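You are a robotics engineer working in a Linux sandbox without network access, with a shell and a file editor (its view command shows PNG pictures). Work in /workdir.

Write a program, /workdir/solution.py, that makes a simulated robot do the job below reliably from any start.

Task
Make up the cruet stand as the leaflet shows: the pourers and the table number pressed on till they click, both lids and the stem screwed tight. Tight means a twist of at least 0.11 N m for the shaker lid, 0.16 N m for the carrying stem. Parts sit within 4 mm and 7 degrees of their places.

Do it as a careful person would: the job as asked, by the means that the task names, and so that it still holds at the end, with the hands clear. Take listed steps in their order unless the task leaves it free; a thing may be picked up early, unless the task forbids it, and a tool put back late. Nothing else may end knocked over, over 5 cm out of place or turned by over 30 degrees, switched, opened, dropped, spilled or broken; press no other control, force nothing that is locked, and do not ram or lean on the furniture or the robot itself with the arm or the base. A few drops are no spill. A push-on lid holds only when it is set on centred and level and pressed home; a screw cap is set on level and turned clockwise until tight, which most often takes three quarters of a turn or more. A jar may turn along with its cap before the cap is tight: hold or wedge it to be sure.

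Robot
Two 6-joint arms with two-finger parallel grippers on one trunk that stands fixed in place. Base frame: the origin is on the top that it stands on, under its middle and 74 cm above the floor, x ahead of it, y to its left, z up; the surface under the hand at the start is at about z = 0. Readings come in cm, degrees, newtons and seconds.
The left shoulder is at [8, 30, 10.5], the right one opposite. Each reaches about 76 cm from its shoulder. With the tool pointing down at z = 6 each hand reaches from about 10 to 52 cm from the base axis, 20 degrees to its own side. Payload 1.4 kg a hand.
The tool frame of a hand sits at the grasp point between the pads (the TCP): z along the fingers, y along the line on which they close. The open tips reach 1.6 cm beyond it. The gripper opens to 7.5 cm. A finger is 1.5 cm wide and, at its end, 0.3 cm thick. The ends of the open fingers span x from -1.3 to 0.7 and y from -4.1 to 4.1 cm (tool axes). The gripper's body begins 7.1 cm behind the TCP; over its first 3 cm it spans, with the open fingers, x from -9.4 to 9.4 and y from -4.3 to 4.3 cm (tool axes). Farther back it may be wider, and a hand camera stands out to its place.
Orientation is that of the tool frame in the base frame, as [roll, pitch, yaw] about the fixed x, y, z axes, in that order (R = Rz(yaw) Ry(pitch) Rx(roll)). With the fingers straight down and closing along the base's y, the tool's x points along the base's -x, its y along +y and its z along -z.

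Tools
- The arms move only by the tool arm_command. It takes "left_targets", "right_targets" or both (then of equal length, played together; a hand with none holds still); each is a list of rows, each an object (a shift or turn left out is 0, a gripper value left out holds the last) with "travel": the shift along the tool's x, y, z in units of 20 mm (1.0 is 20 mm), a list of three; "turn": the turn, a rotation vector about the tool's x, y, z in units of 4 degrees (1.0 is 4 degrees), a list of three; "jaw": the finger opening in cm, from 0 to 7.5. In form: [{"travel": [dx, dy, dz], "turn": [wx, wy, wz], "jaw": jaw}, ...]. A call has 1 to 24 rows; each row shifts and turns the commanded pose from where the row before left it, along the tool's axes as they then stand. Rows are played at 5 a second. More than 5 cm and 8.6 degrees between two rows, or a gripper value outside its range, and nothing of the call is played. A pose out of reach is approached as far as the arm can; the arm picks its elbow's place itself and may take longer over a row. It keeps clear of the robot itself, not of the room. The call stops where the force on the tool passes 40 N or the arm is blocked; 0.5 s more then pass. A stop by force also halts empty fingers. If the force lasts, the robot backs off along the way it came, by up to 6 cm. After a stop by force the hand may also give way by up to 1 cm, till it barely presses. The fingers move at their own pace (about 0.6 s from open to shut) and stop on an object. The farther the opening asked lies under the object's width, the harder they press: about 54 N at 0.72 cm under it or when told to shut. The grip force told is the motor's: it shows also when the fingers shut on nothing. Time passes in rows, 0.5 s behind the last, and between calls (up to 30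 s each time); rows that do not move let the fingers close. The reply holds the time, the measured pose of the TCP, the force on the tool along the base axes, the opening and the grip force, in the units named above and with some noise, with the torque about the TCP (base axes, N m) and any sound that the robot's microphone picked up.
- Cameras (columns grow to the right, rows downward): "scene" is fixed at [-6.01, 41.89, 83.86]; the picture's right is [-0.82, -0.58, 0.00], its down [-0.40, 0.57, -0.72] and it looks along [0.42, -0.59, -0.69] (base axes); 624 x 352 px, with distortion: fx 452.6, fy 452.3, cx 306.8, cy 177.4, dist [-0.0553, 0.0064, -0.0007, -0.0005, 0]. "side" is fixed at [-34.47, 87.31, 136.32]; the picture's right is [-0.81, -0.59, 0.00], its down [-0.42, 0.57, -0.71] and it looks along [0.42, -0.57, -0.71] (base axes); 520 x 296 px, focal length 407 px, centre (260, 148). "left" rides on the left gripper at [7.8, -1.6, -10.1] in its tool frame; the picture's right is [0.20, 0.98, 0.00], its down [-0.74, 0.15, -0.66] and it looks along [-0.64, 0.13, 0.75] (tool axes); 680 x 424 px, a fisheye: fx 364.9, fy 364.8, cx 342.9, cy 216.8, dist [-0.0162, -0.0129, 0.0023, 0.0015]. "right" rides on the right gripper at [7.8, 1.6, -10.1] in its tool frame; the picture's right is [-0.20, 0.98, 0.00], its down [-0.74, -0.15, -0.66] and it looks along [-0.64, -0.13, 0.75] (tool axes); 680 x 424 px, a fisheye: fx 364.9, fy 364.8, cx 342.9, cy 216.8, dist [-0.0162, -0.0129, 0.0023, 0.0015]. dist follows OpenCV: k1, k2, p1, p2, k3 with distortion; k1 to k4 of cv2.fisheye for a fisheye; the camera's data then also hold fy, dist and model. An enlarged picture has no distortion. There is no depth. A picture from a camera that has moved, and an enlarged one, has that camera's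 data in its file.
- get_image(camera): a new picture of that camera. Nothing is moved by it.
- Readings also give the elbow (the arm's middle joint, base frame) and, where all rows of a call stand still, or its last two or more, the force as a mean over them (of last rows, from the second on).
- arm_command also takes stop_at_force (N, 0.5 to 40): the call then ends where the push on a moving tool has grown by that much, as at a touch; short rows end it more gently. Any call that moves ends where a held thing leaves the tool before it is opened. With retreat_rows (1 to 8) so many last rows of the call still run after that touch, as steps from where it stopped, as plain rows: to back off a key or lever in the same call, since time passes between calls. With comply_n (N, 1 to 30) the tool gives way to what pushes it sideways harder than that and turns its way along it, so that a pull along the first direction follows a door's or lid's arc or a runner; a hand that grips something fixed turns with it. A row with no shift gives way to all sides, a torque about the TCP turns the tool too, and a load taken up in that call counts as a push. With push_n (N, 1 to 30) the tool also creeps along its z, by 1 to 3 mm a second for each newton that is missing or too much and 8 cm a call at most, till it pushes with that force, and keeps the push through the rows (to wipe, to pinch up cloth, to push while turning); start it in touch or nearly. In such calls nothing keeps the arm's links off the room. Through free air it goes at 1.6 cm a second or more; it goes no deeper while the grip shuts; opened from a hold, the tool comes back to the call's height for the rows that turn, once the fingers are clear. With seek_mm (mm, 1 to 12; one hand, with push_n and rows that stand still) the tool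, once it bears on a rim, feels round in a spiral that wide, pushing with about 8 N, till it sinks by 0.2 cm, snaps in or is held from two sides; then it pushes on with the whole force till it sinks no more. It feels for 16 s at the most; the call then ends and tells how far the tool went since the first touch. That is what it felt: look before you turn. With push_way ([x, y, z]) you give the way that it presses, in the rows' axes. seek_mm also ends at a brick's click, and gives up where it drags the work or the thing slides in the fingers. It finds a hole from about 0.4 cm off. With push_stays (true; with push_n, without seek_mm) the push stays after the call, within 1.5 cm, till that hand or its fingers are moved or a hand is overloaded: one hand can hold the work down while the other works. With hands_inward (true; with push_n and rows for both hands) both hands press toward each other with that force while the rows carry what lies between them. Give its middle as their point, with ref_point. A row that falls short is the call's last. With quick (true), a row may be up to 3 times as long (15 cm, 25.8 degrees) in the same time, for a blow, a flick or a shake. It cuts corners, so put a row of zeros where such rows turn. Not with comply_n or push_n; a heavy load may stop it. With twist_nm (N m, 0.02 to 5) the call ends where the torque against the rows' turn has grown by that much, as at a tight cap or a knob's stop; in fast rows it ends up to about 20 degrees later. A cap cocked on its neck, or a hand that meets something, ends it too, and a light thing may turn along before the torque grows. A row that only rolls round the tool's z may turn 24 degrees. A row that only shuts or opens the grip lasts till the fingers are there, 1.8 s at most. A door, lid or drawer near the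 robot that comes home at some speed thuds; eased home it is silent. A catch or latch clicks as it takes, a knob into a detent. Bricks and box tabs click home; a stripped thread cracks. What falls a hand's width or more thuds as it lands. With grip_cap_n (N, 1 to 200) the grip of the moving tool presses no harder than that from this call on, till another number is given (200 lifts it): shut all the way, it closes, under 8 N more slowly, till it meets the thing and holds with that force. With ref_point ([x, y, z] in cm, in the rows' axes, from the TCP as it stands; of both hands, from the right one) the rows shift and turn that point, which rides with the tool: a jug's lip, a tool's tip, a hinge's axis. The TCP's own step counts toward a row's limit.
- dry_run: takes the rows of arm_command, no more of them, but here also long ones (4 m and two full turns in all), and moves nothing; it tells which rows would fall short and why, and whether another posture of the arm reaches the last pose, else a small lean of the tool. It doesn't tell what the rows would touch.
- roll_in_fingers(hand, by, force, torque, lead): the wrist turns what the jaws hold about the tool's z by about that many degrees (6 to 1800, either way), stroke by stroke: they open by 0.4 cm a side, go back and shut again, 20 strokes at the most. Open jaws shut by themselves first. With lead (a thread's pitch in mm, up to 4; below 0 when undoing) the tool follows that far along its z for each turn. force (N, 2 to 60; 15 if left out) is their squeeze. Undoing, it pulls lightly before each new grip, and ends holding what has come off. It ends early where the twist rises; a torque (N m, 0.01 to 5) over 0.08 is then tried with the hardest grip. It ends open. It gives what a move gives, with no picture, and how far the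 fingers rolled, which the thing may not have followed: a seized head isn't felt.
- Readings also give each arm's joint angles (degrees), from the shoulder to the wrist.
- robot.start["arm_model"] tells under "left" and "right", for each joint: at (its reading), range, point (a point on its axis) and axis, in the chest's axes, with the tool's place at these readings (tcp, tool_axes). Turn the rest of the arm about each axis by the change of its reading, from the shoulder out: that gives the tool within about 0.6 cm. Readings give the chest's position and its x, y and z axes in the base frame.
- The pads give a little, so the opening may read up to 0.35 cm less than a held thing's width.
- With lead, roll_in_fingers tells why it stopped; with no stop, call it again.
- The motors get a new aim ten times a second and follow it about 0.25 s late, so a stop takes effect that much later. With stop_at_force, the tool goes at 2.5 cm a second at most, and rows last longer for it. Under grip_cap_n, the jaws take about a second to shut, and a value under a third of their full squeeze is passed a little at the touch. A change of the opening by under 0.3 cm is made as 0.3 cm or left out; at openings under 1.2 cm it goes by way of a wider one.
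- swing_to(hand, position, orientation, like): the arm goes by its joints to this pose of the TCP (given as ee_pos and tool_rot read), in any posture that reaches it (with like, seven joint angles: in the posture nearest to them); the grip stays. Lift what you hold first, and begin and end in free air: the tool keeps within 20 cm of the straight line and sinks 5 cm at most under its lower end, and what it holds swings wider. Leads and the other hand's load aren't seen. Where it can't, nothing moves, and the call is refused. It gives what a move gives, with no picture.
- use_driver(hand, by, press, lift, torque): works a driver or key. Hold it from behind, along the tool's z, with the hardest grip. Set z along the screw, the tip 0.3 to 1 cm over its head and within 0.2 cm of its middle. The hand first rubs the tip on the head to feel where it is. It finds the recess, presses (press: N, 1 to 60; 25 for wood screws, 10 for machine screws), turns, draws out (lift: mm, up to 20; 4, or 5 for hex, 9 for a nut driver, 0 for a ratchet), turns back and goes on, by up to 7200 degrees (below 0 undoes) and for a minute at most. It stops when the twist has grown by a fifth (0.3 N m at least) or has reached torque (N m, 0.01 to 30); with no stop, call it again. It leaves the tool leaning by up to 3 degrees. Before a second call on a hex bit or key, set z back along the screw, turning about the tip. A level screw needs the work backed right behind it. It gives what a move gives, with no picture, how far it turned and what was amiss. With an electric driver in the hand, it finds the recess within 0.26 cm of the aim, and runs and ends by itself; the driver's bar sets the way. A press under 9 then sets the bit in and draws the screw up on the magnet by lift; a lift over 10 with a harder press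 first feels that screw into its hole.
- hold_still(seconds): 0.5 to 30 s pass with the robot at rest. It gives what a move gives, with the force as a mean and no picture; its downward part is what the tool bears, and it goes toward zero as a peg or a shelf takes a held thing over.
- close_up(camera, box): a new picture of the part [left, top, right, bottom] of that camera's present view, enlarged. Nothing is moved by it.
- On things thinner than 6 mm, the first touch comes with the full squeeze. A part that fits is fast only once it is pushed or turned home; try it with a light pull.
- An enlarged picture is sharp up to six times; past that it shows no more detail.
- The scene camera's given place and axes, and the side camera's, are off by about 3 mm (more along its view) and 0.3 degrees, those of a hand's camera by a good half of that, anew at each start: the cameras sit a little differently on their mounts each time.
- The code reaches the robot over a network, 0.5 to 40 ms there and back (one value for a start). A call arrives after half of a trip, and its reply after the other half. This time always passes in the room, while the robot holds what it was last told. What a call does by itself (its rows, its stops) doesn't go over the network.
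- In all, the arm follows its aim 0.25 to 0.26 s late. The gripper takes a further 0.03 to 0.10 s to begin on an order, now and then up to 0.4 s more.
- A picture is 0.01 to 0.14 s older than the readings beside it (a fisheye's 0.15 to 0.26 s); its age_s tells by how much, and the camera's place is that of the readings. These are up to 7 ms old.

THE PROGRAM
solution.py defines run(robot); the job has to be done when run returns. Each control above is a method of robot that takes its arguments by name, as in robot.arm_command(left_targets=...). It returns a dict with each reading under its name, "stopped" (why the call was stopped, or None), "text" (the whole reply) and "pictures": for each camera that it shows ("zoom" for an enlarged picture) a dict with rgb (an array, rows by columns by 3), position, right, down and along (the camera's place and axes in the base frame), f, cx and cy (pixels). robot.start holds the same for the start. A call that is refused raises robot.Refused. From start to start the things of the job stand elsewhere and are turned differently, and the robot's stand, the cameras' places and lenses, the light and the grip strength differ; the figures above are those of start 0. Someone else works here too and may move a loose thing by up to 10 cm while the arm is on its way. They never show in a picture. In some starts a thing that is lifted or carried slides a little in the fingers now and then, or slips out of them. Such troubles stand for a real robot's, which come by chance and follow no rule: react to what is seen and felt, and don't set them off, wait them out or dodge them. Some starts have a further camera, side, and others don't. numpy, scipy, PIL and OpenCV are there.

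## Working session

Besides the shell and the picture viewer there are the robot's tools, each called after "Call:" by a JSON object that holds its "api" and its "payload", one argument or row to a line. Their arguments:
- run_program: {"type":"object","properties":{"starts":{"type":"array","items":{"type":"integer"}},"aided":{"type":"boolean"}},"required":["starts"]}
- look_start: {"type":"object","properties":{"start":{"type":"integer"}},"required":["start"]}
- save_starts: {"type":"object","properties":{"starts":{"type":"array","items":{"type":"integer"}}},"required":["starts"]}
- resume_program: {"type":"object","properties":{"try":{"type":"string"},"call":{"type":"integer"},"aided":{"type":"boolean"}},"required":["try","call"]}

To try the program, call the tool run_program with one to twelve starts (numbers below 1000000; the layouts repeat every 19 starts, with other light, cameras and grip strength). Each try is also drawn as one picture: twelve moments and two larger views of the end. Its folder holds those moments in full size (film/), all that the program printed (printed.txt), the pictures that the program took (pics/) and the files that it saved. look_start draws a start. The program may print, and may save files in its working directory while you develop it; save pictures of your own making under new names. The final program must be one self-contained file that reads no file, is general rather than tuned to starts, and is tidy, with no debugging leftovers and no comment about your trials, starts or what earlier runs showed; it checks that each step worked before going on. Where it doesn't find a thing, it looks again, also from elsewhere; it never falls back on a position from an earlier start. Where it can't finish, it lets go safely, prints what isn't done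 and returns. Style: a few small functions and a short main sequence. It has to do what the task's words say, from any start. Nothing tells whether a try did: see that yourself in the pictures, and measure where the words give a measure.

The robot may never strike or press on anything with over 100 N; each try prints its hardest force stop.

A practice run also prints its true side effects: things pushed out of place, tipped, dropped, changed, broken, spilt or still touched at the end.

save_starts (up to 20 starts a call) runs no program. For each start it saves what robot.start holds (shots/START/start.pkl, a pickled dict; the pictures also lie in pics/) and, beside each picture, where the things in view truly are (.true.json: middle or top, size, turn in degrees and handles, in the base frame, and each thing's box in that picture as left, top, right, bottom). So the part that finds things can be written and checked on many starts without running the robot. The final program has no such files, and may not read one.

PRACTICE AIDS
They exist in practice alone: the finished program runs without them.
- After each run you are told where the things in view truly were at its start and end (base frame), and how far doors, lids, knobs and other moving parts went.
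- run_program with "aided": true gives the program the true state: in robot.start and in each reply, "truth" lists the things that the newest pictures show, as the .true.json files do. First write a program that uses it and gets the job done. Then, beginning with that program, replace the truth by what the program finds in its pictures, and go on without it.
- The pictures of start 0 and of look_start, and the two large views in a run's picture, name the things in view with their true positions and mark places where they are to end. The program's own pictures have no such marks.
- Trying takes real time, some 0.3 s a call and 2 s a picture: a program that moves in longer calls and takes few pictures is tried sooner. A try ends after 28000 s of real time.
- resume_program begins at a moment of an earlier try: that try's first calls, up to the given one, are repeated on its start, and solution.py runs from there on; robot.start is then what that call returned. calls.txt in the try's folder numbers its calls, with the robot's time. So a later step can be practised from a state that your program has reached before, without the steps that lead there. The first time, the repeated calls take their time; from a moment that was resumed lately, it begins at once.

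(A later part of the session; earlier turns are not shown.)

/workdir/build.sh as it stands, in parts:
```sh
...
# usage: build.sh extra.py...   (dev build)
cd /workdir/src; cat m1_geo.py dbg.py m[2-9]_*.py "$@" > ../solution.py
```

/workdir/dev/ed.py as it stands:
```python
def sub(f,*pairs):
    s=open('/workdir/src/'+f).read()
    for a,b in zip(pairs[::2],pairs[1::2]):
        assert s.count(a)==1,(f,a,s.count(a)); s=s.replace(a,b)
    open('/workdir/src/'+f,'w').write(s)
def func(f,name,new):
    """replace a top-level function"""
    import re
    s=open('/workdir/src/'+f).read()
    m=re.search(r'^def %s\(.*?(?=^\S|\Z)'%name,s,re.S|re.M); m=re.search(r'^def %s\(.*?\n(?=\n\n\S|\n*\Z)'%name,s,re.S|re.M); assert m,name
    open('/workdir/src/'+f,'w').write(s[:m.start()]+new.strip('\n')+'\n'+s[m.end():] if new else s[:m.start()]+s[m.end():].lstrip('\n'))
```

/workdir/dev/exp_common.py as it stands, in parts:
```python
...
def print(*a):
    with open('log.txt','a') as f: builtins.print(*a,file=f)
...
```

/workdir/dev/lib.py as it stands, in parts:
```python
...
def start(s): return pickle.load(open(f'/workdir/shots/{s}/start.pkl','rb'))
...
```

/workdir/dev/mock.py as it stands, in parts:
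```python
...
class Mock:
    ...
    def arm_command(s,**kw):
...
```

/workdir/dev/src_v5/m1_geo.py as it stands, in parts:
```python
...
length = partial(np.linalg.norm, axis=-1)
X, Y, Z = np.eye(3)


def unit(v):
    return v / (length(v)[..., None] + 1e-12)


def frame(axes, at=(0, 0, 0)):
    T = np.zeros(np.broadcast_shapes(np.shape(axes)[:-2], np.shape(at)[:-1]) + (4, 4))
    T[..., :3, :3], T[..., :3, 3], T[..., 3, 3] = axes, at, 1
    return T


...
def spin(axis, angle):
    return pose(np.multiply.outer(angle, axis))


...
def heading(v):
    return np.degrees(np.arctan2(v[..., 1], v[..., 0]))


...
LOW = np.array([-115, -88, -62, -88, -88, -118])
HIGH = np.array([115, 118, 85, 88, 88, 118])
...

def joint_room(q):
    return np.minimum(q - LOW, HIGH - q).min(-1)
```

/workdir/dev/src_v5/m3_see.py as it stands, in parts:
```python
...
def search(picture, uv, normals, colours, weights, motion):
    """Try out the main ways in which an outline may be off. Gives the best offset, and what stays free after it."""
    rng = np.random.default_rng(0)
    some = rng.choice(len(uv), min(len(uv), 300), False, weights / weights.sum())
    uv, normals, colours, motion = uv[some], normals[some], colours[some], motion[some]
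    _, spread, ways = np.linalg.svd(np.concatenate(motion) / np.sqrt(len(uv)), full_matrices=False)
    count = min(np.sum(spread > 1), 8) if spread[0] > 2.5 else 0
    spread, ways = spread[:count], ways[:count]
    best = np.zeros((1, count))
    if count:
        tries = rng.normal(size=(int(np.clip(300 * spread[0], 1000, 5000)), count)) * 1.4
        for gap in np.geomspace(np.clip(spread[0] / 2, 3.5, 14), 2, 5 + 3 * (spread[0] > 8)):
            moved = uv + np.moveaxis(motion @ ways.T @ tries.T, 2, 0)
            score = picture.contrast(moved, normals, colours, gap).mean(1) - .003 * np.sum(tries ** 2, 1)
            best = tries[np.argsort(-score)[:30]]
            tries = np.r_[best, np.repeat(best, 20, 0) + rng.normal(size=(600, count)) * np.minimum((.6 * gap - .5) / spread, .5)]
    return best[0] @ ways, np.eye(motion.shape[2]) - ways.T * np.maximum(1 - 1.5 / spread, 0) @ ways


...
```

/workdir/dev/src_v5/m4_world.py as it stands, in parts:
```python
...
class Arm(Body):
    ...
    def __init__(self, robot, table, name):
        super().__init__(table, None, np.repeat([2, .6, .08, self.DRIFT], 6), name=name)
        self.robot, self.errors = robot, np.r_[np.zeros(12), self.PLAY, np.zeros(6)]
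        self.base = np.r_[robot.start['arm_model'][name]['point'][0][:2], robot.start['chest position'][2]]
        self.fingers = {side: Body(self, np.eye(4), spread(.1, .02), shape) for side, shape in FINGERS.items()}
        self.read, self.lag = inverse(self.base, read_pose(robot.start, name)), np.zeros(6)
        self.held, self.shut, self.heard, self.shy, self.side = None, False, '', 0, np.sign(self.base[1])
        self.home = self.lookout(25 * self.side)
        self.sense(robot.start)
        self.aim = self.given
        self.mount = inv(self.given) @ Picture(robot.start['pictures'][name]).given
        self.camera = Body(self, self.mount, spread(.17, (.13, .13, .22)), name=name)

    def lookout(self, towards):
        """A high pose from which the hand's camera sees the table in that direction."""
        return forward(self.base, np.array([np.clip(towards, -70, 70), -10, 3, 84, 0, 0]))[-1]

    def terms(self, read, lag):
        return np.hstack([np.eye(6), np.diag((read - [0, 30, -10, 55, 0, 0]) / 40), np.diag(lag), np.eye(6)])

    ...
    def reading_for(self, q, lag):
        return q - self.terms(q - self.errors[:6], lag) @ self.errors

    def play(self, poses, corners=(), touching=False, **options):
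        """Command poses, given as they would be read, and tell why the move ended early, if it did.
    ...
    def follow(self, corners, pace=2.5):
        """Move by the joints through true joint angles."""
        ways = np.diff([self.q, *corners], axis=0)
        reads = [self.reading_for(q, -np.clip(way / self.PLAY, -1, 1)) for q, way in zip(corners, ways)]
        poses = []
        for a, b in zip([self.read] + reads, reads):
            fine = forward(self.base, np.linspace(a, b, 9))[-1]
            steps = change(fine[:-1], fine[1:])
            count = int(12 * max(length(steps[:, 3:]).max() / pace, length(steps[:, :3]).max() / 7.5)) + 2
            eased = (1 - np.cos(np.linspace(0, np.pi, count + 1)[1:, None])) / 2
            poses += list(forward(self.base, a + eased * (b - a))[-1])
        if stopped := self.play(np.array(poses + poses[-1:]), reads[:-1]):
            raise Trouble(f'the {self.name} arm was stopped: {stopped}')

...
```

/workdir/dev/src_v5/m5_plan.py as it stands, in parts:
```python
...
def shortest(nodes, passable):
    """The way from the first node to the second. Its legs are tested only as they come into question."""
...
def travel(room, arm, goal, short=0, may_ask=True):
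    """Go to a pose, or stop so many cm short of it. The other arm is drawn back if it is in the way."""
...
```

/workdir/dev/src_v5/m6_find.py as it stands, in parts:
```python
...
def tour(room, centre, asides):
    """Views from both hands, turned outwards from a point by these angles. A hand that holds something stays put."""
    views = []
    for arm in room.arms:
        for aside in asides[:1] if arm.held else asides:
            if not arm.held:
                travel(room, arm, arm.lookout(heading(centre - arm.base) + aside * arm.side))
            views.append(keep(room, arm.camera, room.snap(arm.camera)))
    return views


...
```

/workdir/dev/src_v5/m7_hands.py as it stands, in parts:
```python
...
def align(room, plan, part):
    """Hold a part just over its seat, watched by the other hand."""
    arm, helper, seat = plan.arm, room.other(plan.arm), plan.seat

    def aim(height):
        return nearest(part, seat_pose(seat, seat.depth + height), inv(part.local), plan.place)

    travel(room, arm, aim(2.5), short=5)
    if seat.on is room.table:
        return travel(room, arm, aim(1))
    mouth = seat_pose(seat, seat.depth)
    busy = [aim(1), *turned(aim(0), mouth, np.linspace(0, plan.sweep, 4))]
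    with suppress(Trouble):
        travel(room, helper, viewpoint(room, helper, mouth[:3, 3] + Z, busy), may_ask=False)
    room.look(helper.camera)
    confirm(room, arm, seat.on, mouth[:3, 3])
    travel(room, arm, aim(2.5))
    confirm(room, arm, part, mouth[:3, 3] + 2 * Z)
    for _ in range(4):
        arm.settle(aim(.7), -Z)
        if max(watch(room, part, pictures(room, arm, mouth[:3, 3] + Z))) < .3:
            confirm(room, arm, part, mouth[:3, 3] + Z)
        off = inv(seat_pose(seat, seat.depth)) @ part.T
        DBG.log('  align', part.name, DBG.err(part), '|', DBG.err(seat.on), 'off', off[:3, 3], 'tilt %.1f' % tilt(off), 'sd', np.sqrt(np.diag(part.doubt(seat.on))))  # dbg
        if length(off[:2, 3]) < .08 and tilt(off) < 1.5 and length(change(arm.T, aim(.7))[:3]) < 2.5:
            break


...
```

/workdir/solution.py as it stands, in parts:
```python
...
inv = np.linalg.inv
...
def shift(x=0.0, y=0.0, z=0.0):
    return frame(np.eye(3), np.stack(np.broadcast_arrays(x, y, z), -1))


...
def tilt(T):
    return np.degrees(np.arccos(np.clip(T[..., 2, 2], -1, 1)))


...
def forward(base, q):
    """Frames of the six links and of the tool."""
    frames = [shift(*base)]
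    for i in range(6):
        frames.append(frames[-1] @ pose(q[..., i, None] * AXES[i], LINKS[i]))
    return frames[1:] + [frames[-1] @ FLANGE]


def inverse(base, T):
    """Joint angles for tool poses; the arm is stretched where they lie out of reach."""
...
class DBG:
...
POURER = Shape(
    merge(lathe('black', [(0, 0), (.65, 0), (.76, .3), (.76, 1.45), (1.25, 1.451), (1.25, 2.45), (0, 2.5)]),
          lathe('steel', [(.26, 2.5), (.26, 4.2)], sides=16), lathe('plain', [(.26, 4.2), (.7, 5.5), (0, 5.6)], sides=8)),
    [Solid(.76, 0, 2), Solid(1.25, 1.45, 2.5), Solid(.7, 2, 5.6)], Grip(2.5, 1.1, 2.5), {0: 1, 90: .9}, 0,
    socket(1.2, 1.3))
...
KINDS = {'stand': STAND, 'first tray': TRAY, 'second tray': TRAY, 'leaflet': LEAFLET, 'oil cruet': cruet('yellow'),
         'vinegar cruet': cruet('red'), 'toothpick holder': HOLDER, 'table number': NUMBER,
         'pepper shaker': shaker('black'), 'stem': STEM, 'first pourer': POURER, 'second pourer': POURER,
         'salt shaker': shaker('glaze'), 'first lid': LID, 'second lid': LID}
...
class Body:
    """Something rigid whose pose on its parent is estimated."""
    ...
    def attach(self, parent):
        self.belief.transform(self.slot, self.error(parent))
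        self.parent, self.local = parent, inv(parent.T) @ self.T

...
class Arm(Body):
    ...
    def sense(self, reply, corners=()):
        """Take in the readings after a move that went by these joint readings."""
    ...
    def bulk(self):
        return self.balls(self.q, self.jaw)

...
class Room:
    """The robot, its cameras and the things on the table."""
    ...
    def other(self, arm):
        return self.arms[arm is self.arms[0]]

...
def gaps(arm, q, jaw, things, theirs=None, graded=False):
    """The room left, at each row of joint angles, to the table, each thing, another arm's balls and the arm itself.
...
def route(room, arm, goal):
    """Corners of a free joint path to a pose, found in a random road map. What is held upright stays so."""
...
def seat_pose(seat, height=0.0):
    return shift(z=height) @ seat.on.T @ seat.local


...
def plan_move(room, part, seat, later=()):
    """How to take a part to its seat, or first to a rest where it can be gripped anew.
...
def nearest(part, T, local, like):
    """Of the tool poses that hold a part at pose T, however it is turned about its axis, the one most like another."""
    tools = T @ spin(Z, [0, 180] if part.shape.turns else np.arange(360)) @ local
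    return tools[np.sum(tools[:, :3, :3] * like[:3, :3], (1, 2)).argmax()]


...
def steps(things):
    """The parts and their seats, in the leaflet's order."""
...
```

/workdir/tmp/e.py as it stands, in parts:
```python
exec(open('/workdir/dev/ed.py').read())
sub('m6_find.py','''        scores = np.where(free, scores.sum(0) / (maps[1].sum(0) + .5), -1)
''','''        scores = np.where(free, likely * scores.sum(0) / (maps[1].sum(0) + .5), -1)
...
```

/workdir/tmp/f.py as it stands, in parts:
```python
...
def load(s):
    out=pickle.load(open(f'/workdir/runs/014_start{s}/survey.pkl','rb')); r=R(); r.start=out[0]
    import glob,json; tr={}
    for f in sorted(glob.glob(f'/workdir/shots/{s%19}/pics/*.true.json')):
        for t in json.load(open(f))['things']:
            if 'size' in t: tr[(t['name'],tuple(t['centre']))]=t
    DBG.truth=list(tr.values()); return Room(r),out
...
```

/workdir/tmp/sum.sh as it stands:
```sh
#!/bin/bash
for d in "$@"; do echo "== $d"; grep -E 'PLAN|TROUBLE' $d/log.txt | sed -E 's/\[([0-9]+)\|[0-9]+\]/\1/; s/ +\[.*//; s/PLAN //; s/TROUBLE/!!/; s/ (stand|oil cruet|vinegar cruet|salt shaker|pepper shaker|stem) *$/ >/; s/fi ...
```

```bash
cd /workdir/tmp; cat > ../dev/tr.py <<'E'
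# exec after solution + mock: rebuild(run, k) -> room, things by name
def entries(f):
    out=[]
    with open(f,'rb') as h:
        try:
            while 1: out.append(pickle.load(h))
        except EOFError: return out
def rebuild(run,k):
    import glob
    calls,why,things,arms,truth=entries(glob.glob(f'/workdir/runs/{run}/troubles.pkl')[0])[k]
    m=Mock(int(run.split('start')[1])%19); DBG.truth=truth
    for h,(q,jaw),y in zip(('left','right'),arms,(30,-30)):
        base=np.r_[m.start['arm_model'][h]['point'][0][:2], m.start['chest position'][2]]
        m.T[h]=forward(base,q)[-1]; m.jaw[h]=jaw
    room=Room(m); r=m.arm_command()
    for a in room.arms: a.sense(r); a.aim=a.given; a.lag*=0
    D={}
    for n,T,p in things:
        D[n]=Body(room.table,T,np.zeros(6),KINDS.get(n) or POURER.socket,n); room.things.append(D[n])
        for a in room.arms:
            if p==a.name: D[n].attach(a); a.held=D[n]; a.shut=True; m.width=a.jaw
    print(calls,why); return room,D
E
cat > r1.py <<'E'
import sys
exec(open('../solution.py').read()); exec(open('../dev/mock.py').read()); exec(open('../dev/tr.py').read())
DBG.log=lambda *a:None
m=Mock(0); print([j for j in m.start['arm_model']['right']['range']])
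for run,k in ('020_start89',1),('020_start91',0):
    room,D=rebuild(run,k); arm=room.arms[1]; part=arm.held
    seat=[s for p,s in steps(D) if p is part][0]
    loc=part.local; part.attach(room.table); part.local=shift(z=-3.5)@part.local; arm.held=None
    plan=plan_move(room,part,seat); part.parent,part.local=arm,loc; arm.held=part
    goal=nearest(part, seat_pose(seat, seat.depth + 2.5), inv(part.local), plan.place)
    ends=np.array([arm.q,inverse(arm.base,goal)]); print(plan.cost,plan.lean,ends.round(),room.arms[0].q.round(), tilt(part.T))
    names=['tab']+[t.name for t in room.things if t is not arm.held]+['other','self']
    for x in np.linspace(*ends,9): print(x.round(),[(n,round(v,1)) for n,v in zip(names,gaps(arm,x[None],arm.jaw,room.things,room.other(arm).bulk())[0].tolist()) if v<2.5],forward(arm.base,x)[-1][:3,3].round())
    t=time.time(); print(route(room,arm,goal),time.time()-t)
E
export OMP_NUM_THREADS=1 OPENBLAS_NUM_THREADS=1; python3 r1.py
```

```text
[[-148.0, 173.0], [-88.0, 118.0], [0.0, 0.0], [2.0, 175.0], [-88.0, 88.0], [2.0, 178.0], [-118.0, 118.0]]
393 no free way for the right arm
2.790799998359167 40 [[-16.  16.  15.  22.  -7.   9.]
 [ 33. -11.  39.  25. -19.  24.]] [25. -9.  3. 83.  0. -0.] 3.2977661556413236
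[-16.  16.  15.  22.  -7.   9.] [('first tray', 2.4)] [ 48. -43.   7.]
[-9. 12. 18. 22. -9. 11.] [] [ 48. -39.   7.]
[ -3.   9.  21.  23. -10.  13.] [('vinegar cruet', 1.3), ('second pourer', 0.3)] [ 47. -35.   8.]
[  3.   6.  24.  23. -12.  14.] [('stand', 1.9), ('vinegar cruet', -0.2), ('stem', 1.8), ('second pourer', -1.2)] [ 46. -31.   8.]
[  9.   2.  27.  23. -13.  16.] [('stand', 2.1), ('vinegar cruet', -1.8), ('stem', -1.1), ('second pourer', -0.7)] [ 44. -27.   9.]
[ 15.  -1.  30.  24. -15.  18.] [('stand', 2.3), ('vinegar cruet', -0.2), ('stem', -1.4), ('second pourer', -0.3)] [ 43. -23.   9.]
[ 21.  -4.  33.  24. -16.  20.] [('oil cruet', 0.7), ('stem', -0.1), ('first pourer', 0.6)] [ 40. -20.   9.]
[ 27.  -8.  36.  25. -17.  22.] [('oil cruet', 0.5), ('stem', 1.6), ('first pourer', 1.7)] [ 38. -18.   9.]
[ 33. -11.  39.  25. -19.  24.] [('oil cruet', 2.4)] [ 35. -16.   9.]
None 22.89336609840393
364 no free way for the right arm
4.166051407086582 40 [[ -8.  18.  13.  24.  16. -20.]
 [ 35. -13.  39.  31. -24.  32.]] [24. -9.  2. 84. -0. -1.] 2.454327845591196
[ -8.  18.  13.  24.  16. -20.] [('tab', 2.1)] [ 51. -33.   6.]
[ -3.  14.  16.  24.  11. -14.] [('vinegar cruet', 1.4), ('second pourer', 0.6)] [ 49. -30.   7.]
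[ 2. 10. 19. 25.  6. -7.] [('stand', 2.0), ('vinegar cruet', 1.4), ('stem', -0.1), ('second pourer', -0.7)] [ 47. -27.   7.]
[ 8.  6. 23. 26.  1. -1.] [('stand', 1.9), ('vinegar cruet', -0.1), ('stem', -1.6), ('second pourer', -1.5)] [ 45. -24.   8.]
[13.  3. 26. 27. -4.  6.] [('stand', 1.6), ('oil cruet', 1.0), ('vinegar cruet', 1.3), ('stem', -0.8), ('first pourer', 0.5), ('second pourer', 0.8)] [ 43. -22.   8.]
[19. -1. 29. 28. -9. 12.] [('stand', 1.8), ('oil cruet', -0.8), ('stem', -2.0), ('first pourer', -1.3)] [ 40. -20.   8.]
[ 24.  -5.  32.  29. -14.  19.] [('stand', 2.0), ('oil cruet', -0.9), ('stem', -0.4), ('first pourer', -0.2)] [ 38. -19.   9.]
[ 30.  -9.  36.  30. -19.  25.] [('stand', 2.3), ('oil cruet', 0.5), ('stem', 2.3), ('first pourer', 2.1)] [ 36. -17.   9.]
[ 35. -13.  39.  31. -24.  32.] [('oil cruet', 2.5)] [ 34. -16.   9.]
None 25.460660219192505
```

```bash
cd /workdir; cat > /tmp/e4.py <<'E'
exec(open('/workdir/dev/ed.py').read())
func('m5_plan.py','route','''
def detours(arm, ends, scatter):
    """Joint angles that a path may lead through: straight over its ends, or scattered about the way between them."""
    if not scatter:
        tools = forward(arm.base, ends)[-1]
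        ways = Z - np.multiply.outer([0, .6], unit((tools[:, :3, 3] - arm.base) * [1, 1, 0]))
        return inverse(arm.base, frame(np.eye(3), np.multiply.outer([4, 9, 14, 19], ways)) @ tools).reshape(-1, 6)
    blend = ends[0] + np.clip(RANDOM.uniform(-.5, 1.5, (150, 1)), 0, 1) * (ends[1] - ends[0])
    T = forward(arm.base, blend)[-1]
    T[:, :3, :3] = spin(Z, RANDOM.normal(0, 15 * scatter, 150))[:, :3, :3] @ T[:, :3, :3]
    T[:, :3, 3] += scatter * RANDOM.normal([-2, 0, 8], [4, 4, 4], (150, 3))
    return RANDOM.permutation(np.r_[inverse(arm.base, T), blend + scatter * RANDOM.normal([0, -8, 0, -5, 0, 0], 10, (150, 6))])


def route(room, arm, goal):
    """Corners of a free joint path to a pose, found in a road map. What is held upright stays so."""
    ends = np.array([arm.q, inverse(arm.base, goal)])
    clearance = partial(gaps, arm, jaw=arm.jaw, things=room.things, theirs=room.other(arm).bulk())
    at_ends, tools = clearance(ends), forward(arm.base, ends)[-1]
    upright = arm.held and (tilt(tools @ arm.held.local) < 15).all()

    def allowed(q):
        T = forward(arm.base, q)[-1]
        gone = cdist(T[:, :3, 3], tools[:, :3, 3]) + cdist(q, ends) / 8
        need = np.minimum(at_ends - .25 + .12 * gone[..., None], margin).min(1)
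        fine = (clearance(q) > need).all(1) & (joint_room(q) > min(3, joint_room(ends).min() - .1))
        return fine & (tilt(T @ arm.held.local) < slant) if upright else fine

    if at_ends[1, -2] < 2:
        return None
    overhead = detours(arm, ends, 0)
    for scatter, margin, slant in (0, 2.5, 16), (.6, 2.5, 16), (1.2, 2.5, 16), (0, 1.4, 28), (1, 1.4, 28), (2, 1.4, 28):
        fresh = np.r_[overhead, detours(arm, ends, scatter)] if scatter else overhead
        nodes = np.r_[ends, fresh[allowed(fresh)][:80]]
        if path := shortest(nodes, lambda a, b: allowed(np.linspace(a, b, int(length(b - a) / 2.5) + 3)).all()):
            return nodes[path]
''')
sub('m1_geo.py',"X, Y, Z = np.eye(3)\n","X, Y, Z = np.eye(3)\nRANDOM = np.random.default_rng(0)\n")
sub('m3_see.py',"    rng = np.random.default_rng(0)\n    some = rng.choice","    some = RANDOM.choice","tries = rng.normal(size=(int","tries = RANDOM.normal(size=(int","+ rng.normal(size=(600","+ RANDOM.normal(size=(600")
sub('m4_world.py',"        return q - self.terms(q - self.errors[:6], lag) @ self.errors\n","        return np.clip(q - self.terms(q - self.errors[:6], lag) @ self.errors, LOW + .5, HIGH - .5)\n")
E
python3 /tmp/e4.py; ./build.sh; cd tmp;  export OMP_NUM_THREADS=1 OPENBLAS_NUM_THREADS=1; sed -i 's/^    for x in np.linspace/    #/' r1.py; python3 r1.py; cd ../runs; for s in 77 78 81 82 84 85 87 88 89 91 92 93; do echo -n "$s: "; grep -E ' confirm stand' 020_start$s/log.txt | sed -E 's/.*\] \[ *([-0-9. ]+)\] tilt.*/(\1)/' | awk 'NR==1||NR==5||NR==8{printf "%s ",$0} END{print ""}'; done; grep -E 'located stand' 020_start89/log.txt; grep -E 'confirm|hover' 020_start89/log.txt | head -8 | cut -c1-120
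```

```text
[[-148.0, 173.0], [-88.0, 118.0], [0.0, 0.0], [2.0, 175.0], [-88.0, 88.0], [2.0, 178.0], [-118.0, 118.0]]
393 no free way for the right arm
2.790799998359167 40 [[-16.  16.  15.  22.  -7.   9.]
 [ 33. -11.  39.  25. -19.  24.]] [25. -9.  3. 83.  0. -0.] 3.2977661556413236
[[-14.96  -3.88   4.62  51.79  -7.74   9.21]
 [ 35.68 -26.43  16.21  64.14 -20.74  26.53]
 [ 32.6  -10.81  38.58  25.25 -18.91  23.9 ]] 0.6138615608215332
364 no free way for the right arm
4.166051407086582 40 [[ -8.  18.  13.  24.  16. -20.]
 [ 35. -13.  39.  31. -24.  32.]] [24. -9.  2. 84. -0. -1.] 2.454327845591196
[[-10.19  -4.55  -5.87  65.48  17.11 -21.56]
 [ 37.47 -24.67  25.95  56.49 -25.51  34.11]
 [ 35.07 -12.73  38.8   30.77 -24.21  31.88]] 0.549898624420166
77: (0.86  0.05 -0.03) (0.91  0.2  -0.03) (1.09  0.27 -0.1 ) 
78: (0.37 -0.04 -0.06) (0.26 -0.21 -0.04) 
81: (-0.    0.13 -0.03) (-0.09  0.51 -0.06) (-0.05  0.52 -0.06) 
82: (-0.49 -0.09  0.01) (-0.73 -0.31 -0.01) 
84: (0.13 -0.08 -0.01) (0.28 -0.23 -0.06) 
85: (-0.25 -0.4  -0.05) (-0.41 -0.57 -0.04) 
87: (0.28 -0.13 -0.01) (0.16 -0.11 -0.05) (0.16 -0.22 -0.05) 
88: (-1.    0.17 -0.05) (-1.16 -0.03 -0.07) (-1.25 -0.37 -0.08) 
89: (1.84  0.37 -0.08) (1.77  0.67 -0.07) 
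91: (-0.22 -0.11  0.01) (0.02 -0.05 -0.02) 
92: (0.32  0.14 -0.04) (0.22  0.18 -0.06) (0.17  0.17 -0.06) 
93: (-0.19 -0.13 -0.01) (-0.35 -0.   -0.05) (-0.37 -0.02 -0.06) 
[5|6] located stand 0.58/0.00 [ 0.11 -0.21  0.  ] tilt 0/0 yaw -1 -90.0
[24|68]   confirm table number 0.2 [0.87 0.8  0.89] [ 1.56  0.3  -0.04] tilt 105/105
[28|82]   confirm table number 0.2 [0.87 0.73 0.89] [ 1.58  0.31 -0.05] tilt 105/105
[32|87]   hover table number [ 1.61  0.35 -0.04] tilt 105/105 miss [ 0.11  0.17  0.24 -0.08 -0.06 -0.11] sd [0.23 0.34 0
[46|109]   confirm table number 0.2 [0.88 0.59] [ 1.81 -0.04 -0.08] tilt 104/105
[51|120]   confirm stem 0.2 [0.63 0.65] [2.25 0.22 0.01] tilt 0/0
[55|124]   hover stem [2.24 0.24 0.02] tilt 0/0 miss [ 0.01  0.63 -0.    0.25 -0.12  0.01] sd [0.17 0.24 0.24 0.1  0.05 
[57|127]   hover stem [2.25 0.24 0.02] tilt 0/0 miss [ 0.1  -0.18 -0.04 -0.09  0.02 -0.11] sd [0.16 0.24 0.23 0.09 0.04 
[68|144]   confirm stand 0.2 [0.56 0.37 0.4 ] [ 1.84  0.37 -0.08] tilt 0/0
```

```bash
cd /workdir; cat > /tmp/e5.py <<'E'
exec(open('/workdir/dev/ed.py').read())
sub('m1_geo.py','''def joint_room(q):
    return np.minimum(q - LOW, HIGH - q).min(-1)


''','')
sub('m4_world.py',"LOW + .5, HIGH - .5)","LOW + 1.5, HIGH - 1.5)",
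"        self.home = self.lookout(25 * self.side)\n","",
'''np.array([np.clip(towards, -70, 70), -10, 3, 84, 0, 0]))[-1]
''','''self.errors[:6] + [np.clip(towards, -70, 70), -10, 3, 83, 0, 0])[-1]

    @property
    def home(self):
        return self.lookout(25 * self.side)

    def spare(self, q):
        """How far joint angles are from the nearest end of a range."""
        return np.minimum(q - self.errors[:6] - LOW, HIGH - q + self.errors[:6]).min(-1)
''',
'''        if stopped := self.play(np.array(poses + poses[-1:]), reads[:-1]):
''','''        stopped = self.play(np.array(poses + poses[-1:]), reads[:-1])
        if stopped and (stopped != 'out of reach' or length(self.q - corners[-1]) > 5):
''')
s=open('/workdir/src/m5_plan.py').read().replace('joint_room(','arm.spare('); open('/workdir/src/m5_plan.py','w').write(s)
sub('m6_find.py','''                travel(room, arm, arm.lookout(heading(centre - arm.base) + aside * arm.side))
''','''                with suppress(Trouble):
                    travel(room, arm, arm.lookout(heading(centre - arm.base) + aside * arm.side))
''')
E
python3 /tmp/e5.py; ./build.sh; tail -c 200 src/m1_geo.py; cd runs; for x in 81:482:506 82:556:612 85:824:938 87:581:632; do IFS=: read s a b <<< $x; echo == $s; awk -F'[][|]' -v a=$a -v b=$b '$2>=a && $2<=b' 020_start$s/log.txt | grep -v ' look ' | sed -E 's/ sd \[.*//; s/ +/ /g' | cut -c1-150; done
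```

```text
tack([np.arctan2(out[..., 1], out[..., 0]), np.pi / 2 - upper, upper - fore - np.pi / 2,
                                pitch + fore, np.arcsin(np.clip(np.sum(d * across, -1), -1, 1)), roll], -1))


== 81
[482|818] confirm pepper shaker 0.2 [0.41 0.49 0.73] [ 0.14 0.39 -0.08] tilt 1/0
[482|818] ## done [0.2, -1.5, -2.0] [0.05, -0.1, 0.06] z 9.15 5.48 [34.2, -28.8, 3.9] -29 0 | [38.2, -22.6, 1.3] -91 0 | [ 0.14 0.39 -0.08] tilt 1/0
[482|818] PLAN first lid 16.6 right -5 60 salt shaker [0. 0. 1.] [0. 0. 4.95]
[487|825] confirm first lid 0.2 [0.41 0.29 0.35] [ 0.46 0.2 -0.08] tilt 1/0
[487|825] confirm first lid 1 [0.4 0.33 0.11] [ 0.47 0.34 -0.1 ] tilt 1/0
[487|825] confirm first lid 1 [0.25 0.03 0.07] [ 1.08 0.14 -0.09] tilt 1/0
[494|833] confirm first lid 0.2 [0.04 0.05 0.02] [-5.15 0.8 -0.08] tilt 1/0
[494|833] confirm first lid 1 [0. 0.06 0. ] [-5.15 0.8 -0.08] tilt 1/0
[494|833] confirm first lid 1 [0. 0.06 0. ] [-5.15 0.8 -0.08] tilt 1/0
[494|833] TROUBLE the first lid is not where it was
[497|833] located first lid 0.33/0.25 [-9.28 5.84 -0.05] tilt 0/0 yaw 0 -87.0
[506|851] located first lid 0.36/0.34 [ 0.4 0.79 -0.05] tilt 0/0 yaw 0 -87.0
[506|851] PLAN first lid 15.9 right -5 60 salt shaker [0. 0. 1.] [0. 0. 4.95]
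== 82
[556|906] ## done [1.0, -1.1, -1.5] [0.0, 0.0, 0.01] z 12.13 5.53 [34.4, -16.4, 6.9] 74 0 | [34.4, -16.4, 3.9] -137 0 | [-0.54 -0.22 0.12] tilt 1/0
[556|906] PLAN second lid 41.7 right 25 30 pepper shaker [0. 0. 1.] [0. 0. 4.95]
[562|920] confirm second lid 0.2 [0.3] [22.23 11.94 -0.26] tilt 1/0
[562|920] confirm second lid 1 [0.38] [22.54 11.67 -0.26] tilt 1/0
[569|926] confirm second lid 0.2 [0.3] [21.96 11.57 -0.26] tilt 1/0
[569|926] confirm second lid 1 [0.24] [21.77 11.67 -0.26] tilt 1/0
[569|926] confirm second lid 1 [0.37] [21.81 11.59 -0.26] tilt 1/0
[569|926] hover second lid [21.81 11.59 -0.26] tilt 1/0 miss [ 0.28 -0.09 -0.35 0.49 0.38 -0.08]
[571|931] hover second lid [21.79 11.58 -0.26] tilt 1/0 miss [-0.1 0.47 -0.03 0.2 0.06 -0. ]
[573|935] gripped second lid 0.24 56.4 [15.39 22.88 -0.26] tilt 1/0
[576|940] TROUBLE the second lid is not where it was
[579|940] located second lid 0.27/0.23 [17.27 20.65 -0.05] tilt 0/0 yaw 0 -70.0
[588|953] located second lid 0.26/0.25 [15.02 16.06 -0.05] tilt 0/0 yaw 0 -70.0
[598|970] located second lid 0.37/0.31 [-1.36 -0.43 -0.05] tilt 0/0 yaw 0 -70.0
[601|970] located table number 0.35/0.00 [-1.65 -0.59 0. ] tilt 105/105 axis 120 -156.0
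[610|994] located table number 0.53/0.28 [-0.68 -0.43 0. ] tilt 105/105 axis 105 -156.0
[610|994] PLAN second lid 21.2 right -5 30 pepper shaker [0. 0. 1.] [0. 0. 4.95]
== 85
[824|1639] located table number 0.20/0.18 [-2.19 -2.26 0. ] tilt 105/105 axis 30 -25.0
[824|1639] PLAN second lid 14.9 right 40 60 pepper shaker [0. 0. 1.] [0. 0. 4.95]
[828|1673] confirm second lid 0.2 [0.28 0.34] [22.02 6.32 -0.05] tilt 1/0
[828|1673] confirm second lid 1 [0.24 0.31] [22.09 6.47 -0.05] tilt 1/0
[828|1673] confirm second lid 1 [0.32 0.32] [21.8 6.23 -0.05] tilt 1/0
[834|1679] confirm second lid 0.2 [0.09 0.28] [21.96 6.43 -0.05] tilt 1/0
[834|1679] confirm second lid 1 [0.23 0.32] [21.3 6.85 -0.05] tilt 1/0
[834|1679] confirm second lid 1 [0.4 0.19] [21.78 6.29 -0.05] tilt 1/0
[834|1679] hover second lid [21.78 6.29 -0.05] tilt 1/0 miss [ 0.39 -0.46 -0.2 -0.11 -0.22 -0.29]
[836|1684] hover second lid [21.76 6.3 -0.05] tilt 1/0 miss [-0.07 -0.37 0.08 -0.15 0.02 -0.01]
[838|1687] gripped second lid 1.5 58.2 [21.66 6.3 -0.05] tilt 1/0
[841|1692] TROUBLE the second lid is not where it was
[844|1692] located second lid 0.40/0.00 [22.27 4.32 -0.05] tilt 0/0 yaw 0 -91.0
[853|1706] located second lid 0.43/0.23 [22.13 3.83 -0.05] tilt 0/0 yaw 0 -91.0
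[853|1706] PLAN second lid 14.7 right 35 75 pepper shaker [0. 0. 1.] [0. 0. 4.95]
[858|1714] confirm second lid 0.2 [0.32 0.12 0.35] [22.11 4. -0.03] tilt 0/0
[858|1714] confirm second lid 1 [0.32 0.1 0.33] [22.07 4.02 -0.03] tilt 0/0
[858|1714] confirm second lid 1 [0.37 0.27] [22.57 4.03 -0.1 ] tilt 0/0
[865|1720] confirm second lid 0.2 [0.21 0.32] [22.45 4.53 -0.12] tilt 1/0
[865|1720] confirm second lid 1 [0.32 0.32] [22.49 4.64 -0.15] tilt 1/0
[865|1720] confirm second lid 1 [0.44 0.07 0.26] [22.18 4.03 -0.17] tilt 1/0
[865|1720] hover second lid [22.45 4.53 -0.12] tilt 1/0 miss [ 0.15 0.87 0.24 0.48 0.34 -0.2 ]
[867|1725] hover second lid [22.43 4.56 -0.12] tilt 1/0 miss [-0.02 -0.21 0.1 -0.11 -0.02 -0.04]
[869|1728] gripped second lid 1.54 58.1 [22.43 4.66 -0.12] tilt 1/0
[872|1733] TROUBLE the second lid is not where it was
[875|1733] located table number 0.09/0.08 [-1.16 40.27 0. ] tilt 105/105 axis 15 -20.0
[885|1752] located table number 0.14/0.12 [ 4.03 32.45 1.2 ] tilt 0/105 yaw -120 -20.0
[895|1777] located table number 0.30/0.20 [-1.28 -1.03 0. ] tilt 105/105 axis 15 -20.0
[895|1777] PLAN second lid 21.0 right 35 75 pepper shaker [0. 0. 1.] [0. 0. 4.95]
[899|1812] confirm second lid 0.2 [0.27 0.15] [22.48 4.23 -0.11] tilt 1/0
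[899|1812] confirm second lid 1 [0.36 0.3 ] [22.65 3.57 -0.12] tilt 1/0
[899|1812] confirm second lid 1 [0.33 0.21] [23.15 4.62 -0.11] tilt 1/0
[903|1818] hover second lid [22.66 3.57 -0.14] tilt 1/0 miss [-0.72 -0.14 0.15 -0.26 0.09 -0.26]
[907|1820] confirm second lid 0.2 [0.28] [22.97 3.83 -0.16] tilt 1/0
[907|1820] confirm second lid 1 [0.28 0.39] [22.99 4.07 -0.15] tilt 1/0
[907|1820] confirm second lid 1 [0.28] [22.95 3.94 -0.16] tilt 1/0
[907|1820] hover second lid [22.99 4.07 -0.15] tilt 1/0 miss [-0.03 -0.19 0.05 0.35 0.26 -0.43]
[909|1824] hover second lid [22.99 4.09 -0.15] tilt 1/0 miss [ 0.31 0.23 -0.24 0.18 -0.13 0.15]
[911|1828] gripped second lid 2.28 58.3 [23.29 4.49 -0.15] tilt 1/0
[914|1833] TROUBLE the second lid is not where it was
[917|1833] located second lid 0.30/0.21 [24. 3.92 -0.05] tilt 0/0 yaw 0 -91.0
[926|1848] located second lid 0.27/0.26 [24.1 3.54 -0.05] tilt 0/0 yaw 0 -91.0
[936|1863] located second lid 0.43/0.31 [-0.66 -0.36 -0.05] tilt 0/0 yaw 0 -91.0
[936|1863] PLAN second lid 22.5 right -5 30 pepper shaker [0. 0. 1.] [0. 0. 4.95]
== 87
[581|929] ## done [-0.1, -1.1, -0.6] [0.0, -0.06, 0.03] z 12.71 5.45 [34.5, -16.3, 6.9] 81 0 | [34.5, -16.3, 3.9] -91 0 | [ 0.24 -0.33 0.03] tilt 0/0
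[581|929] PLAN second lid 20.4 right -5 30 pepper shaker [0. 0. 1.] [0. 0. 4.95]
[587|941] confirm second lid 0.2 [0.23 0.32 0.23] [ 0.4 -0.7 -0.08] tilt 1/0
[587|941] confirm second lid 1 [0.27 0.31 0.24] [ 0.37 -0.72 -0.08] tilt 1/0
[587|941] confirm second lid 1 [0.29 0.31 0.16] [ 0.3 -0.49 -0.07] tilt 1/0
[594|947] confirm second lid 0.2 [0.17 0.22 0.07] [ 0.47 -0.72 -0.09] tilt 1/0
[594|947] confirm second lid 1 [0.16 0.22 0.1 ] [ 0.47 -0.74 -0.09] tilt 1/0
[594|947] confirm second lid 1 [0. 0.1 0.2] [ 0.21 -0.25 -0.09] tilt 1/0
[594|947] TROUBLE the second lid is not where it was
[597|947] located second lid 0.38/0.23 [ 0.18 -0.85 -0.05] tilt 0/0 yaw 0 -90.0
[606|965] located second lid 0.38/0.31 [ 0.27 -0.76 -0.05] tilt 0/0 yaw 0 -90.0
[606|965] PLAN second lid 20.3 right -5 30 pepper shaker [0. 0. 1.] [0. 0. 4.95]
[611|974] confirm second lid 0.2 [0.22 0.27 0.35] [ 0.25 -0.97 -0.29] tilt 0/0
[611|974] confirm second lid 1 [0.21 0.27 0.34] [ 0.25 -0.98 -0.29] tilt 0/0
[611|974] confirm second lid 1 [0.17 0.18 0.09] [ 0.7 -0.38 -0.15] tilt 0/0
[618|982] confirm second lid 0.2 [0.22 0.21] [ 0.09 -1.12 -0.29] tilt 0/0
[618|982] confirm second lid 1 [0.24 0.17] [ 0.19 -0.31 -0.28] tilt 0/0
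[618|982] confirm second lid 1 [0.26 0.2 ] [ 0.79 -0.92 -0.3 ] tilt 0/0
[618|982] TROUBLE the second lid is not where it was
[621|982] located second lid 0.35/0.30 [ 0.28 -0.81 -0.05] tilt 0/0 yaw 0 -90.0
[630|999] located second lid 0.39/0.32 [ 0.49 -0.83 -0.05] tilt 0/0 yaw 0 -90.0
[630|999] PLAN second lid 21.2 right -10 30 pepper shaker [0. 0. 1.] [0. 0. 4.95]
```

```bash
cd /workdir/runs; for s in 82 85; do echo == $s; grep -E 'located|TROUBLE' 020_start$s/log.txt | sed -E 's/ +/ /g; s/located //; s/ tilt [0-9]+\/[0-9]+//; s/ (yaw|axis).*//' | awk '{printf "%s; ", $0} END {print ""}' | cut -c1-3300; done; for d in 020_*; do echo -n "$d: "; grep -E 'located (first|second) lid' $d/log.txt | head -2 | awk '{printf "%s ", $5}'; grep -c located $d/log.txt; done
```

```text
== 82
[5|6] stand 0.58/0.00 [-0.95 -0.21 0. ]; [16|33] first tray 0.67/0.63 [-0.38 -0.46 0. ]; [16|33] second tray 0.63/0.00 [-0.68 0.02 0. ]; [16|33] leaflet 0.49/0.42 [ 54.6 -23.73 0.06]; [16|33] oil cruet 0.51/0.26 [-0.31 0.04 0. ]; [16|33] vinegar cruet 0.51/0.22 [-0.31 -0.2 0. ]; [16|33] toothpick holder 0.63/0.00 [-0.46 -0.12 -0. ]; [16|33] table number 0.62/0.00 [-0.36 -0.2 0. ]; [16|33] pepper shaker 0.63/0.22 [-0.68 0.04 0. ]; [16|33] stem 0.56/0.20 [-0.78 0.13 -0.05]; [16|33] first pourer 0.58/0.54 [-0.39 -0.12 -0.1 ]; [16|33] second pourer 0.54/0.40 [-0.39 -0.15 -0.1 ]; [16|33] salt shaker 0.65/0.26 [-0.45 -0.18 0. ]; [16|33] first lid 0.39/0.39 [-0.51 0.17 -0.05]; [16|33] second lid 0.39/0.33 [22.65 4.85 -0.05]; [21|68] table number 0.64/0.00 [-0.35 -0.26 0. ]; [576|940] TROUBLE the second lid is not where it was; [579|940] second lid 0.27/0.23 [17.27 20.65 -0.05]; [588|953] second lid 0.26/0.25 [15.02 16.06 -0.05]; [598|970] second lid 0.37/0.31 [-1.36 -0.43 -0.05]; [601|970] table number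 0.35/0.00 [-1.65 -0.59 0. ]; [610|994] table number 0.53/0.28 [-0.68 -0.43 0. ]; [906|1452] table number 0.46/0.23 [-0.98 -0.75 0. ]; [940|1530] table number 0.67/0.00 [-0.81 0.23 0. ]; 
== 85
[5|6] stand 0.56/0.17 [0.11 0.22 0. ]; [16|38] first tray 0.77/0.53 [-0.28 0.24 -0. ]; [16|38] second tray 0.53/0.33 [-0.08 0.33 -0. ]; [16|38] leaflet 0.50/0.42 [ 55.25 -31.45 0.06]; [16|38] oil cruet 0.57/0.22 [ 0.78 -0.25 0. ]; [16|38] vinegar cruet 0.45/0.21 [0.78 0.25 0. ]; [16|38] toothpick holder 0.51/0.00 [ 0.7 0.52 -0. ]; [16|38] table number 0.57/0.55 [-0.25 37.91 1.6 ]; [16|38] pepper shaker 0.66/0.23 [-0.35 -0.04 0. ]; [16|38] stem 0.54/0.29 [-0.47 -0.08 -0.05]; [16|38] first pourer 0.59/0.53 [ 0.37 -0.23 -0.05]; [16|38] second pourer 0.53/0.36 [ 0.75 0.08 -0.1 ]; [16|38] salt shaker 0.68/0.23 [-0.06 -0.31 0. ]; [16|38] first lid 0.40/0.39 [-0.18 0.2 -0.05]; [16|38] second lid 0.39/0.38 [22.81 -1.32 -0.05]; [21|74] first pourer 0.57/0.00 [ 0.3 -0.06 -0.05]; [36|106] TROUBLE the first pourer is not where it was; [39|106] table number 0.08/0.07 [-6.66 36.64 0. ]; [48|127] table number 0.10/0.09 [ 7.4 27.52 1.2 ]; [58|151] table number 0.25/0.19 [-2.62 1.59 0. ]; [61|151] first pourer 0.46/0.25 [ 0.02 -0.33 -0.05]; [66|188] first pourer 0.51/0.14 [-0.06 -0.52 -0.05]; [96|241] table number 0.09/0.09 [ 7.39 28.99 1.2 ]; [105|258] table number 0.12/0.11 [-0.87 36.48 0. ]; [115|282] table number 0.22/0.19 [-2.49 0.69 0. ]; [268|564] table number 0.09/0.09 [ 6.81 26.69 1.2 ]; [277|582] table number 0.11/0.10 [-0.5 36.48 0. ]; [287|606] table number 0.25/0.18 [-2.52 0.93 0. ]; [329|691] table number 0.27/0.13 [-1.02 36.01 0. ]; [338|710] table number 0.16/0.10 [-0.13 36.48 0. ]; [348|740] table number 0.24/0.12 [-2.74 1.22 0. ]; [409|845] table number 0.11/0.08 [-0.28 44.75 0.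 ]; [418|870] table number 0.12/0.11 [-0.81 36.35 0. ]; [428|897] table number 0.21/0.14 [-3.24 1.07 0. ]; [433|933] first pourer 0.54/0.00 [-0.55 -0.47 0.05]; [485|997] table number 0.12/0.08 [-0.39 36.6 0. ]; [494|1016] table number 0.15/0.14 [ 4.53 28.79 1.2 ]; [504|1043] table number 0.26/0.15 [-2.99 1.22 0. ]; [550|1136] table number 0.12/0.09 [-0.4 58.43 0. ]; [559|1156] table number 0.12/0.11 [-0.81 36.37 0. ]; [569|1183] table number 0.20/0.19 [-2.19 -2.01 0. ]; [618|1268] table number 0.10/0.07 [-1.02 36.25 0. ]; [627|1288] table number 0.13/0.10 [-1.05 36.35 0. ]; [637|1311] table number 0.24/0.14 [-2.49 1.22 0. ]; [805|1595] table number 0.14/0.10 [ 4.5 29.11 1.2 ]; [814|1614] table number 0.13/0.11 [-0.94 36.21 0. ]; [824|1639] table number 0.20/0.18 [-2.19 -2.26 0. ]; [841|1692] TROUBLE the second lid is not where it was; [844|1692] second lid 0.40/0.00 [22.27 4.32 -0.05]; [853|1706] second lid 0.43/0.23 [22.13 3.83 -0.05]; [872|1733] TROUBLE the second lid is not where it was; [875|1733] table number 0.09/0.08 [-1.16 40.27 0. ]; [885|1752] table number 0.14/0.12 [ 4.03 32.45 1.2 ]; [895|1777] table number 0.30/0.20 [-1.28 -1.03 0. ]; [914|1833] TROUBLE the second lid is not where it was; [917|1833] second lid 0.30/0.21 [24. 3.92 -0.05]; [926|1848] second lid 0.27/0.26 [24.1 3.54 -0.05]; [936|1863] second lid 0.43/0.31 [-0.66 -0.36 -0.05]; [1164|2215] table number 0.09/0.08 [ -3.22 -12.94 -0.1 ]; [1174|2234] table number 0.42/0.24 [-0.27 -0.31 -0.1 ]; [1216|2307] table number 0.39/0.00 [-0.51 -0.6 -0.1 ]; [1225|2324] table number 0.46/0.00 [-0.51 -0.63 -0.1 ]; 
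020_start77: 0.41/0.37 0.37/0.31 21
020_start78: 0.47/0.45 0.45/0.33 17
020_start81: 0.43/0.37 0.37/0.36 26
020_start82: 0.39/0.39 0.39/0.33 23
020_start84: 0.42/0.36 0.36/0.28 17
020_start85: 0.40/0.39 0.39/0.38 58
020_start87: 0.38/0.32 0.32/0.30 23
020_start88: 0.44/0.43 0.43/0.39 19
020_start89: 0.41/0.36 0.36/0.32 16
020_start91: 0.47/0.30 0.46/0.29 18
020_start92: 0.41/0.39 0.39/0.29 19
020_start93: 0.45/0.42 0.42/0.32 19
```

View /workdir/runs/020_start82/film.png

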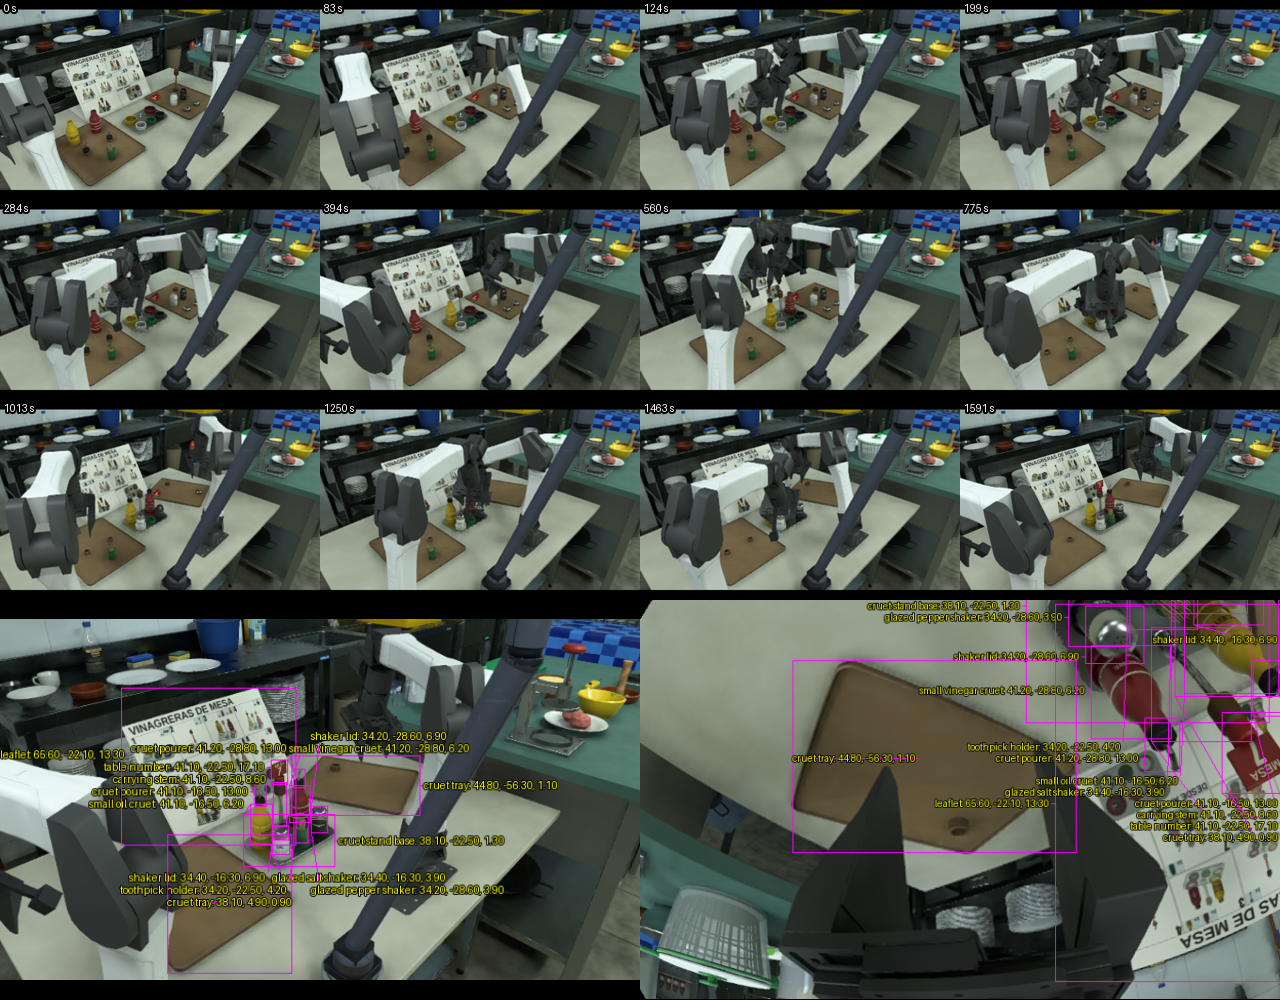

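```bash
cd /workdir; cat tmp/s2.py; cd runs; grep -E ' look ' 020_start85/log.txt | sed -n '14,20p' | cut -c1-330;  awk -F'[][|]' '$2>=560 && $2<=576' 020_start82/log.txt | grep ' look ' | cut -c1-40; ls 020_start85 | grep -E '^v01[0-9]'
```

```text
exec(open('s1.py').read().split("if __name__=='__main__':\n    run=")[0])
def test(run,i,sp):
    name,ids,area,things,truth=sp[i]; DBG.truth=truth
    room=mkroom(things); views=[view(run,k) for k in ids]; t0=time.time()
    q,T=spot(room,views,KINDS[name],area)
    b=Body(room.table,T,np.zeros(6),KINDS[name],name)
    print(run[4:],i,name,'%.2f'%q,DBG.err(b),'ax %.0f'%heading(T[:3,2]) if lying(T) else 'yaw %.0f'%heading(T[:3,0]),'| others',' '.join('%.2f%s@%.0f'%(a,'L' if lying(B) else 'U',length(middle(b.shape,B)-middle(b.shape,T))) for a,B in DBG.best[1:4]),'%ds'%(time.time()-t0),flush=True)
if __name__=='__main__':
  for a in sys.argv[1:]:
    run,sel=a.split(':'); sp=spots(run)
    for i in range(min(len(sp),30)):
        if sel in sp[i][0] or str(i) in sel.split(','): test(run,i,sp)
[24|74] look 14 right |u|=2.3 stand:0.50/430 first_tray:0.93/57 leaflet:0.77/51 first_lid:0.75/18 first_pourer:0.71/42 f:0.68/67 f:0.81/68
[24|74] look 15 left |u|=5.1 stand:0.35/55 second_tray:0.84/18 leaflet:0.68/22 vinegar_cruet:0.33/107 first_pourer:0.72/67 f:0.57/13 f:0.83/23
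[24|74] look 16 scene |u|=2.8 stand:0.51/115 second_tray:0.78/27 leaflet:0.75/30 vinegar_cruet:0.48/60 first_pourer:0.78/58 f:0.87/13
[28|94] look 17 right |u|=2.3 stand:0.49/468 first_tray:0.93/57 leaflet:0.76/51 first_lid:0.74/18 first_pourer:0.70/41 f:0.80/63 f:0.76/63
[28|94] look 18 left |u|=3.4 stand:0.41/57 second_tray:0.80/18 leaflet:0.65/22 vinegar_cruet:0.32/104 first_pourer:0.74/67 f:0.61/12 f:0.35/4 f:0.80/34
[28|94] look 19 scene |u|=2.1 stand:0.50/118 second_tray:0.80/27 leaflet:0.75/28 vinegar_cruet:0.48/60 first_pourer:0.77/60 f:0.71/9
[31|103] look 20 right |u|=4.3 stand:0.52/152 second_tray:0.81/87 leaflet:0.42/27 oil_cruet:0.66/14 vinegar_cruet:0.32/16 toothpick_holder:0.46/30 table_number:0.00/33 first_pourer:0.03/49 f:0.76/63 f:0.52/63
[562|920] look 232 right |u|=3.4 stand:0
[562|920] look 233 left |u|=6.1 stand:0.
[562|920] look 234 scene |u|=0.2 first_t
[562|920] look 235 right |u|=3.4 stand:0
[562|920] look 236 left |u|=6.2 stand:0.
[562|920] look 237 scene |u|=0.2 first_t
[564|924] look 238 right |u|=2.8 stand:0
[566|926] look 239 right |u|=3.3 stand:0
[569|926] look 240 right |u|=3.8 stand:0
[569|926] look 241 left |u|=5.0 stand:0.
[569|926] look 242 scene |u|=0.4 first_t
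[569|926] look 243 right |u|=2.8 stand:0
[569|926] look 244 left |u|=5.0 stand:0.
[569|926] look 245 scene |u|=0.4 first_t
[569|926] look 246 scene |u|=0.3 first_t
[569|926] look 247 left |u|=5.0 stand:0.
[569|926] look 248 right |u|=2.8 stand:0
[571|931] look 249 right |u|=2.1 stand:0
v010_scene.jpg
v011_left.jpg
v012_right.jpg
v013_scene.jpg
v014_right.jpg
v015_left.jpg
v016_scene.jpg
v017_right.jpg
v018_left.jpg
v019_scene.jpg
```

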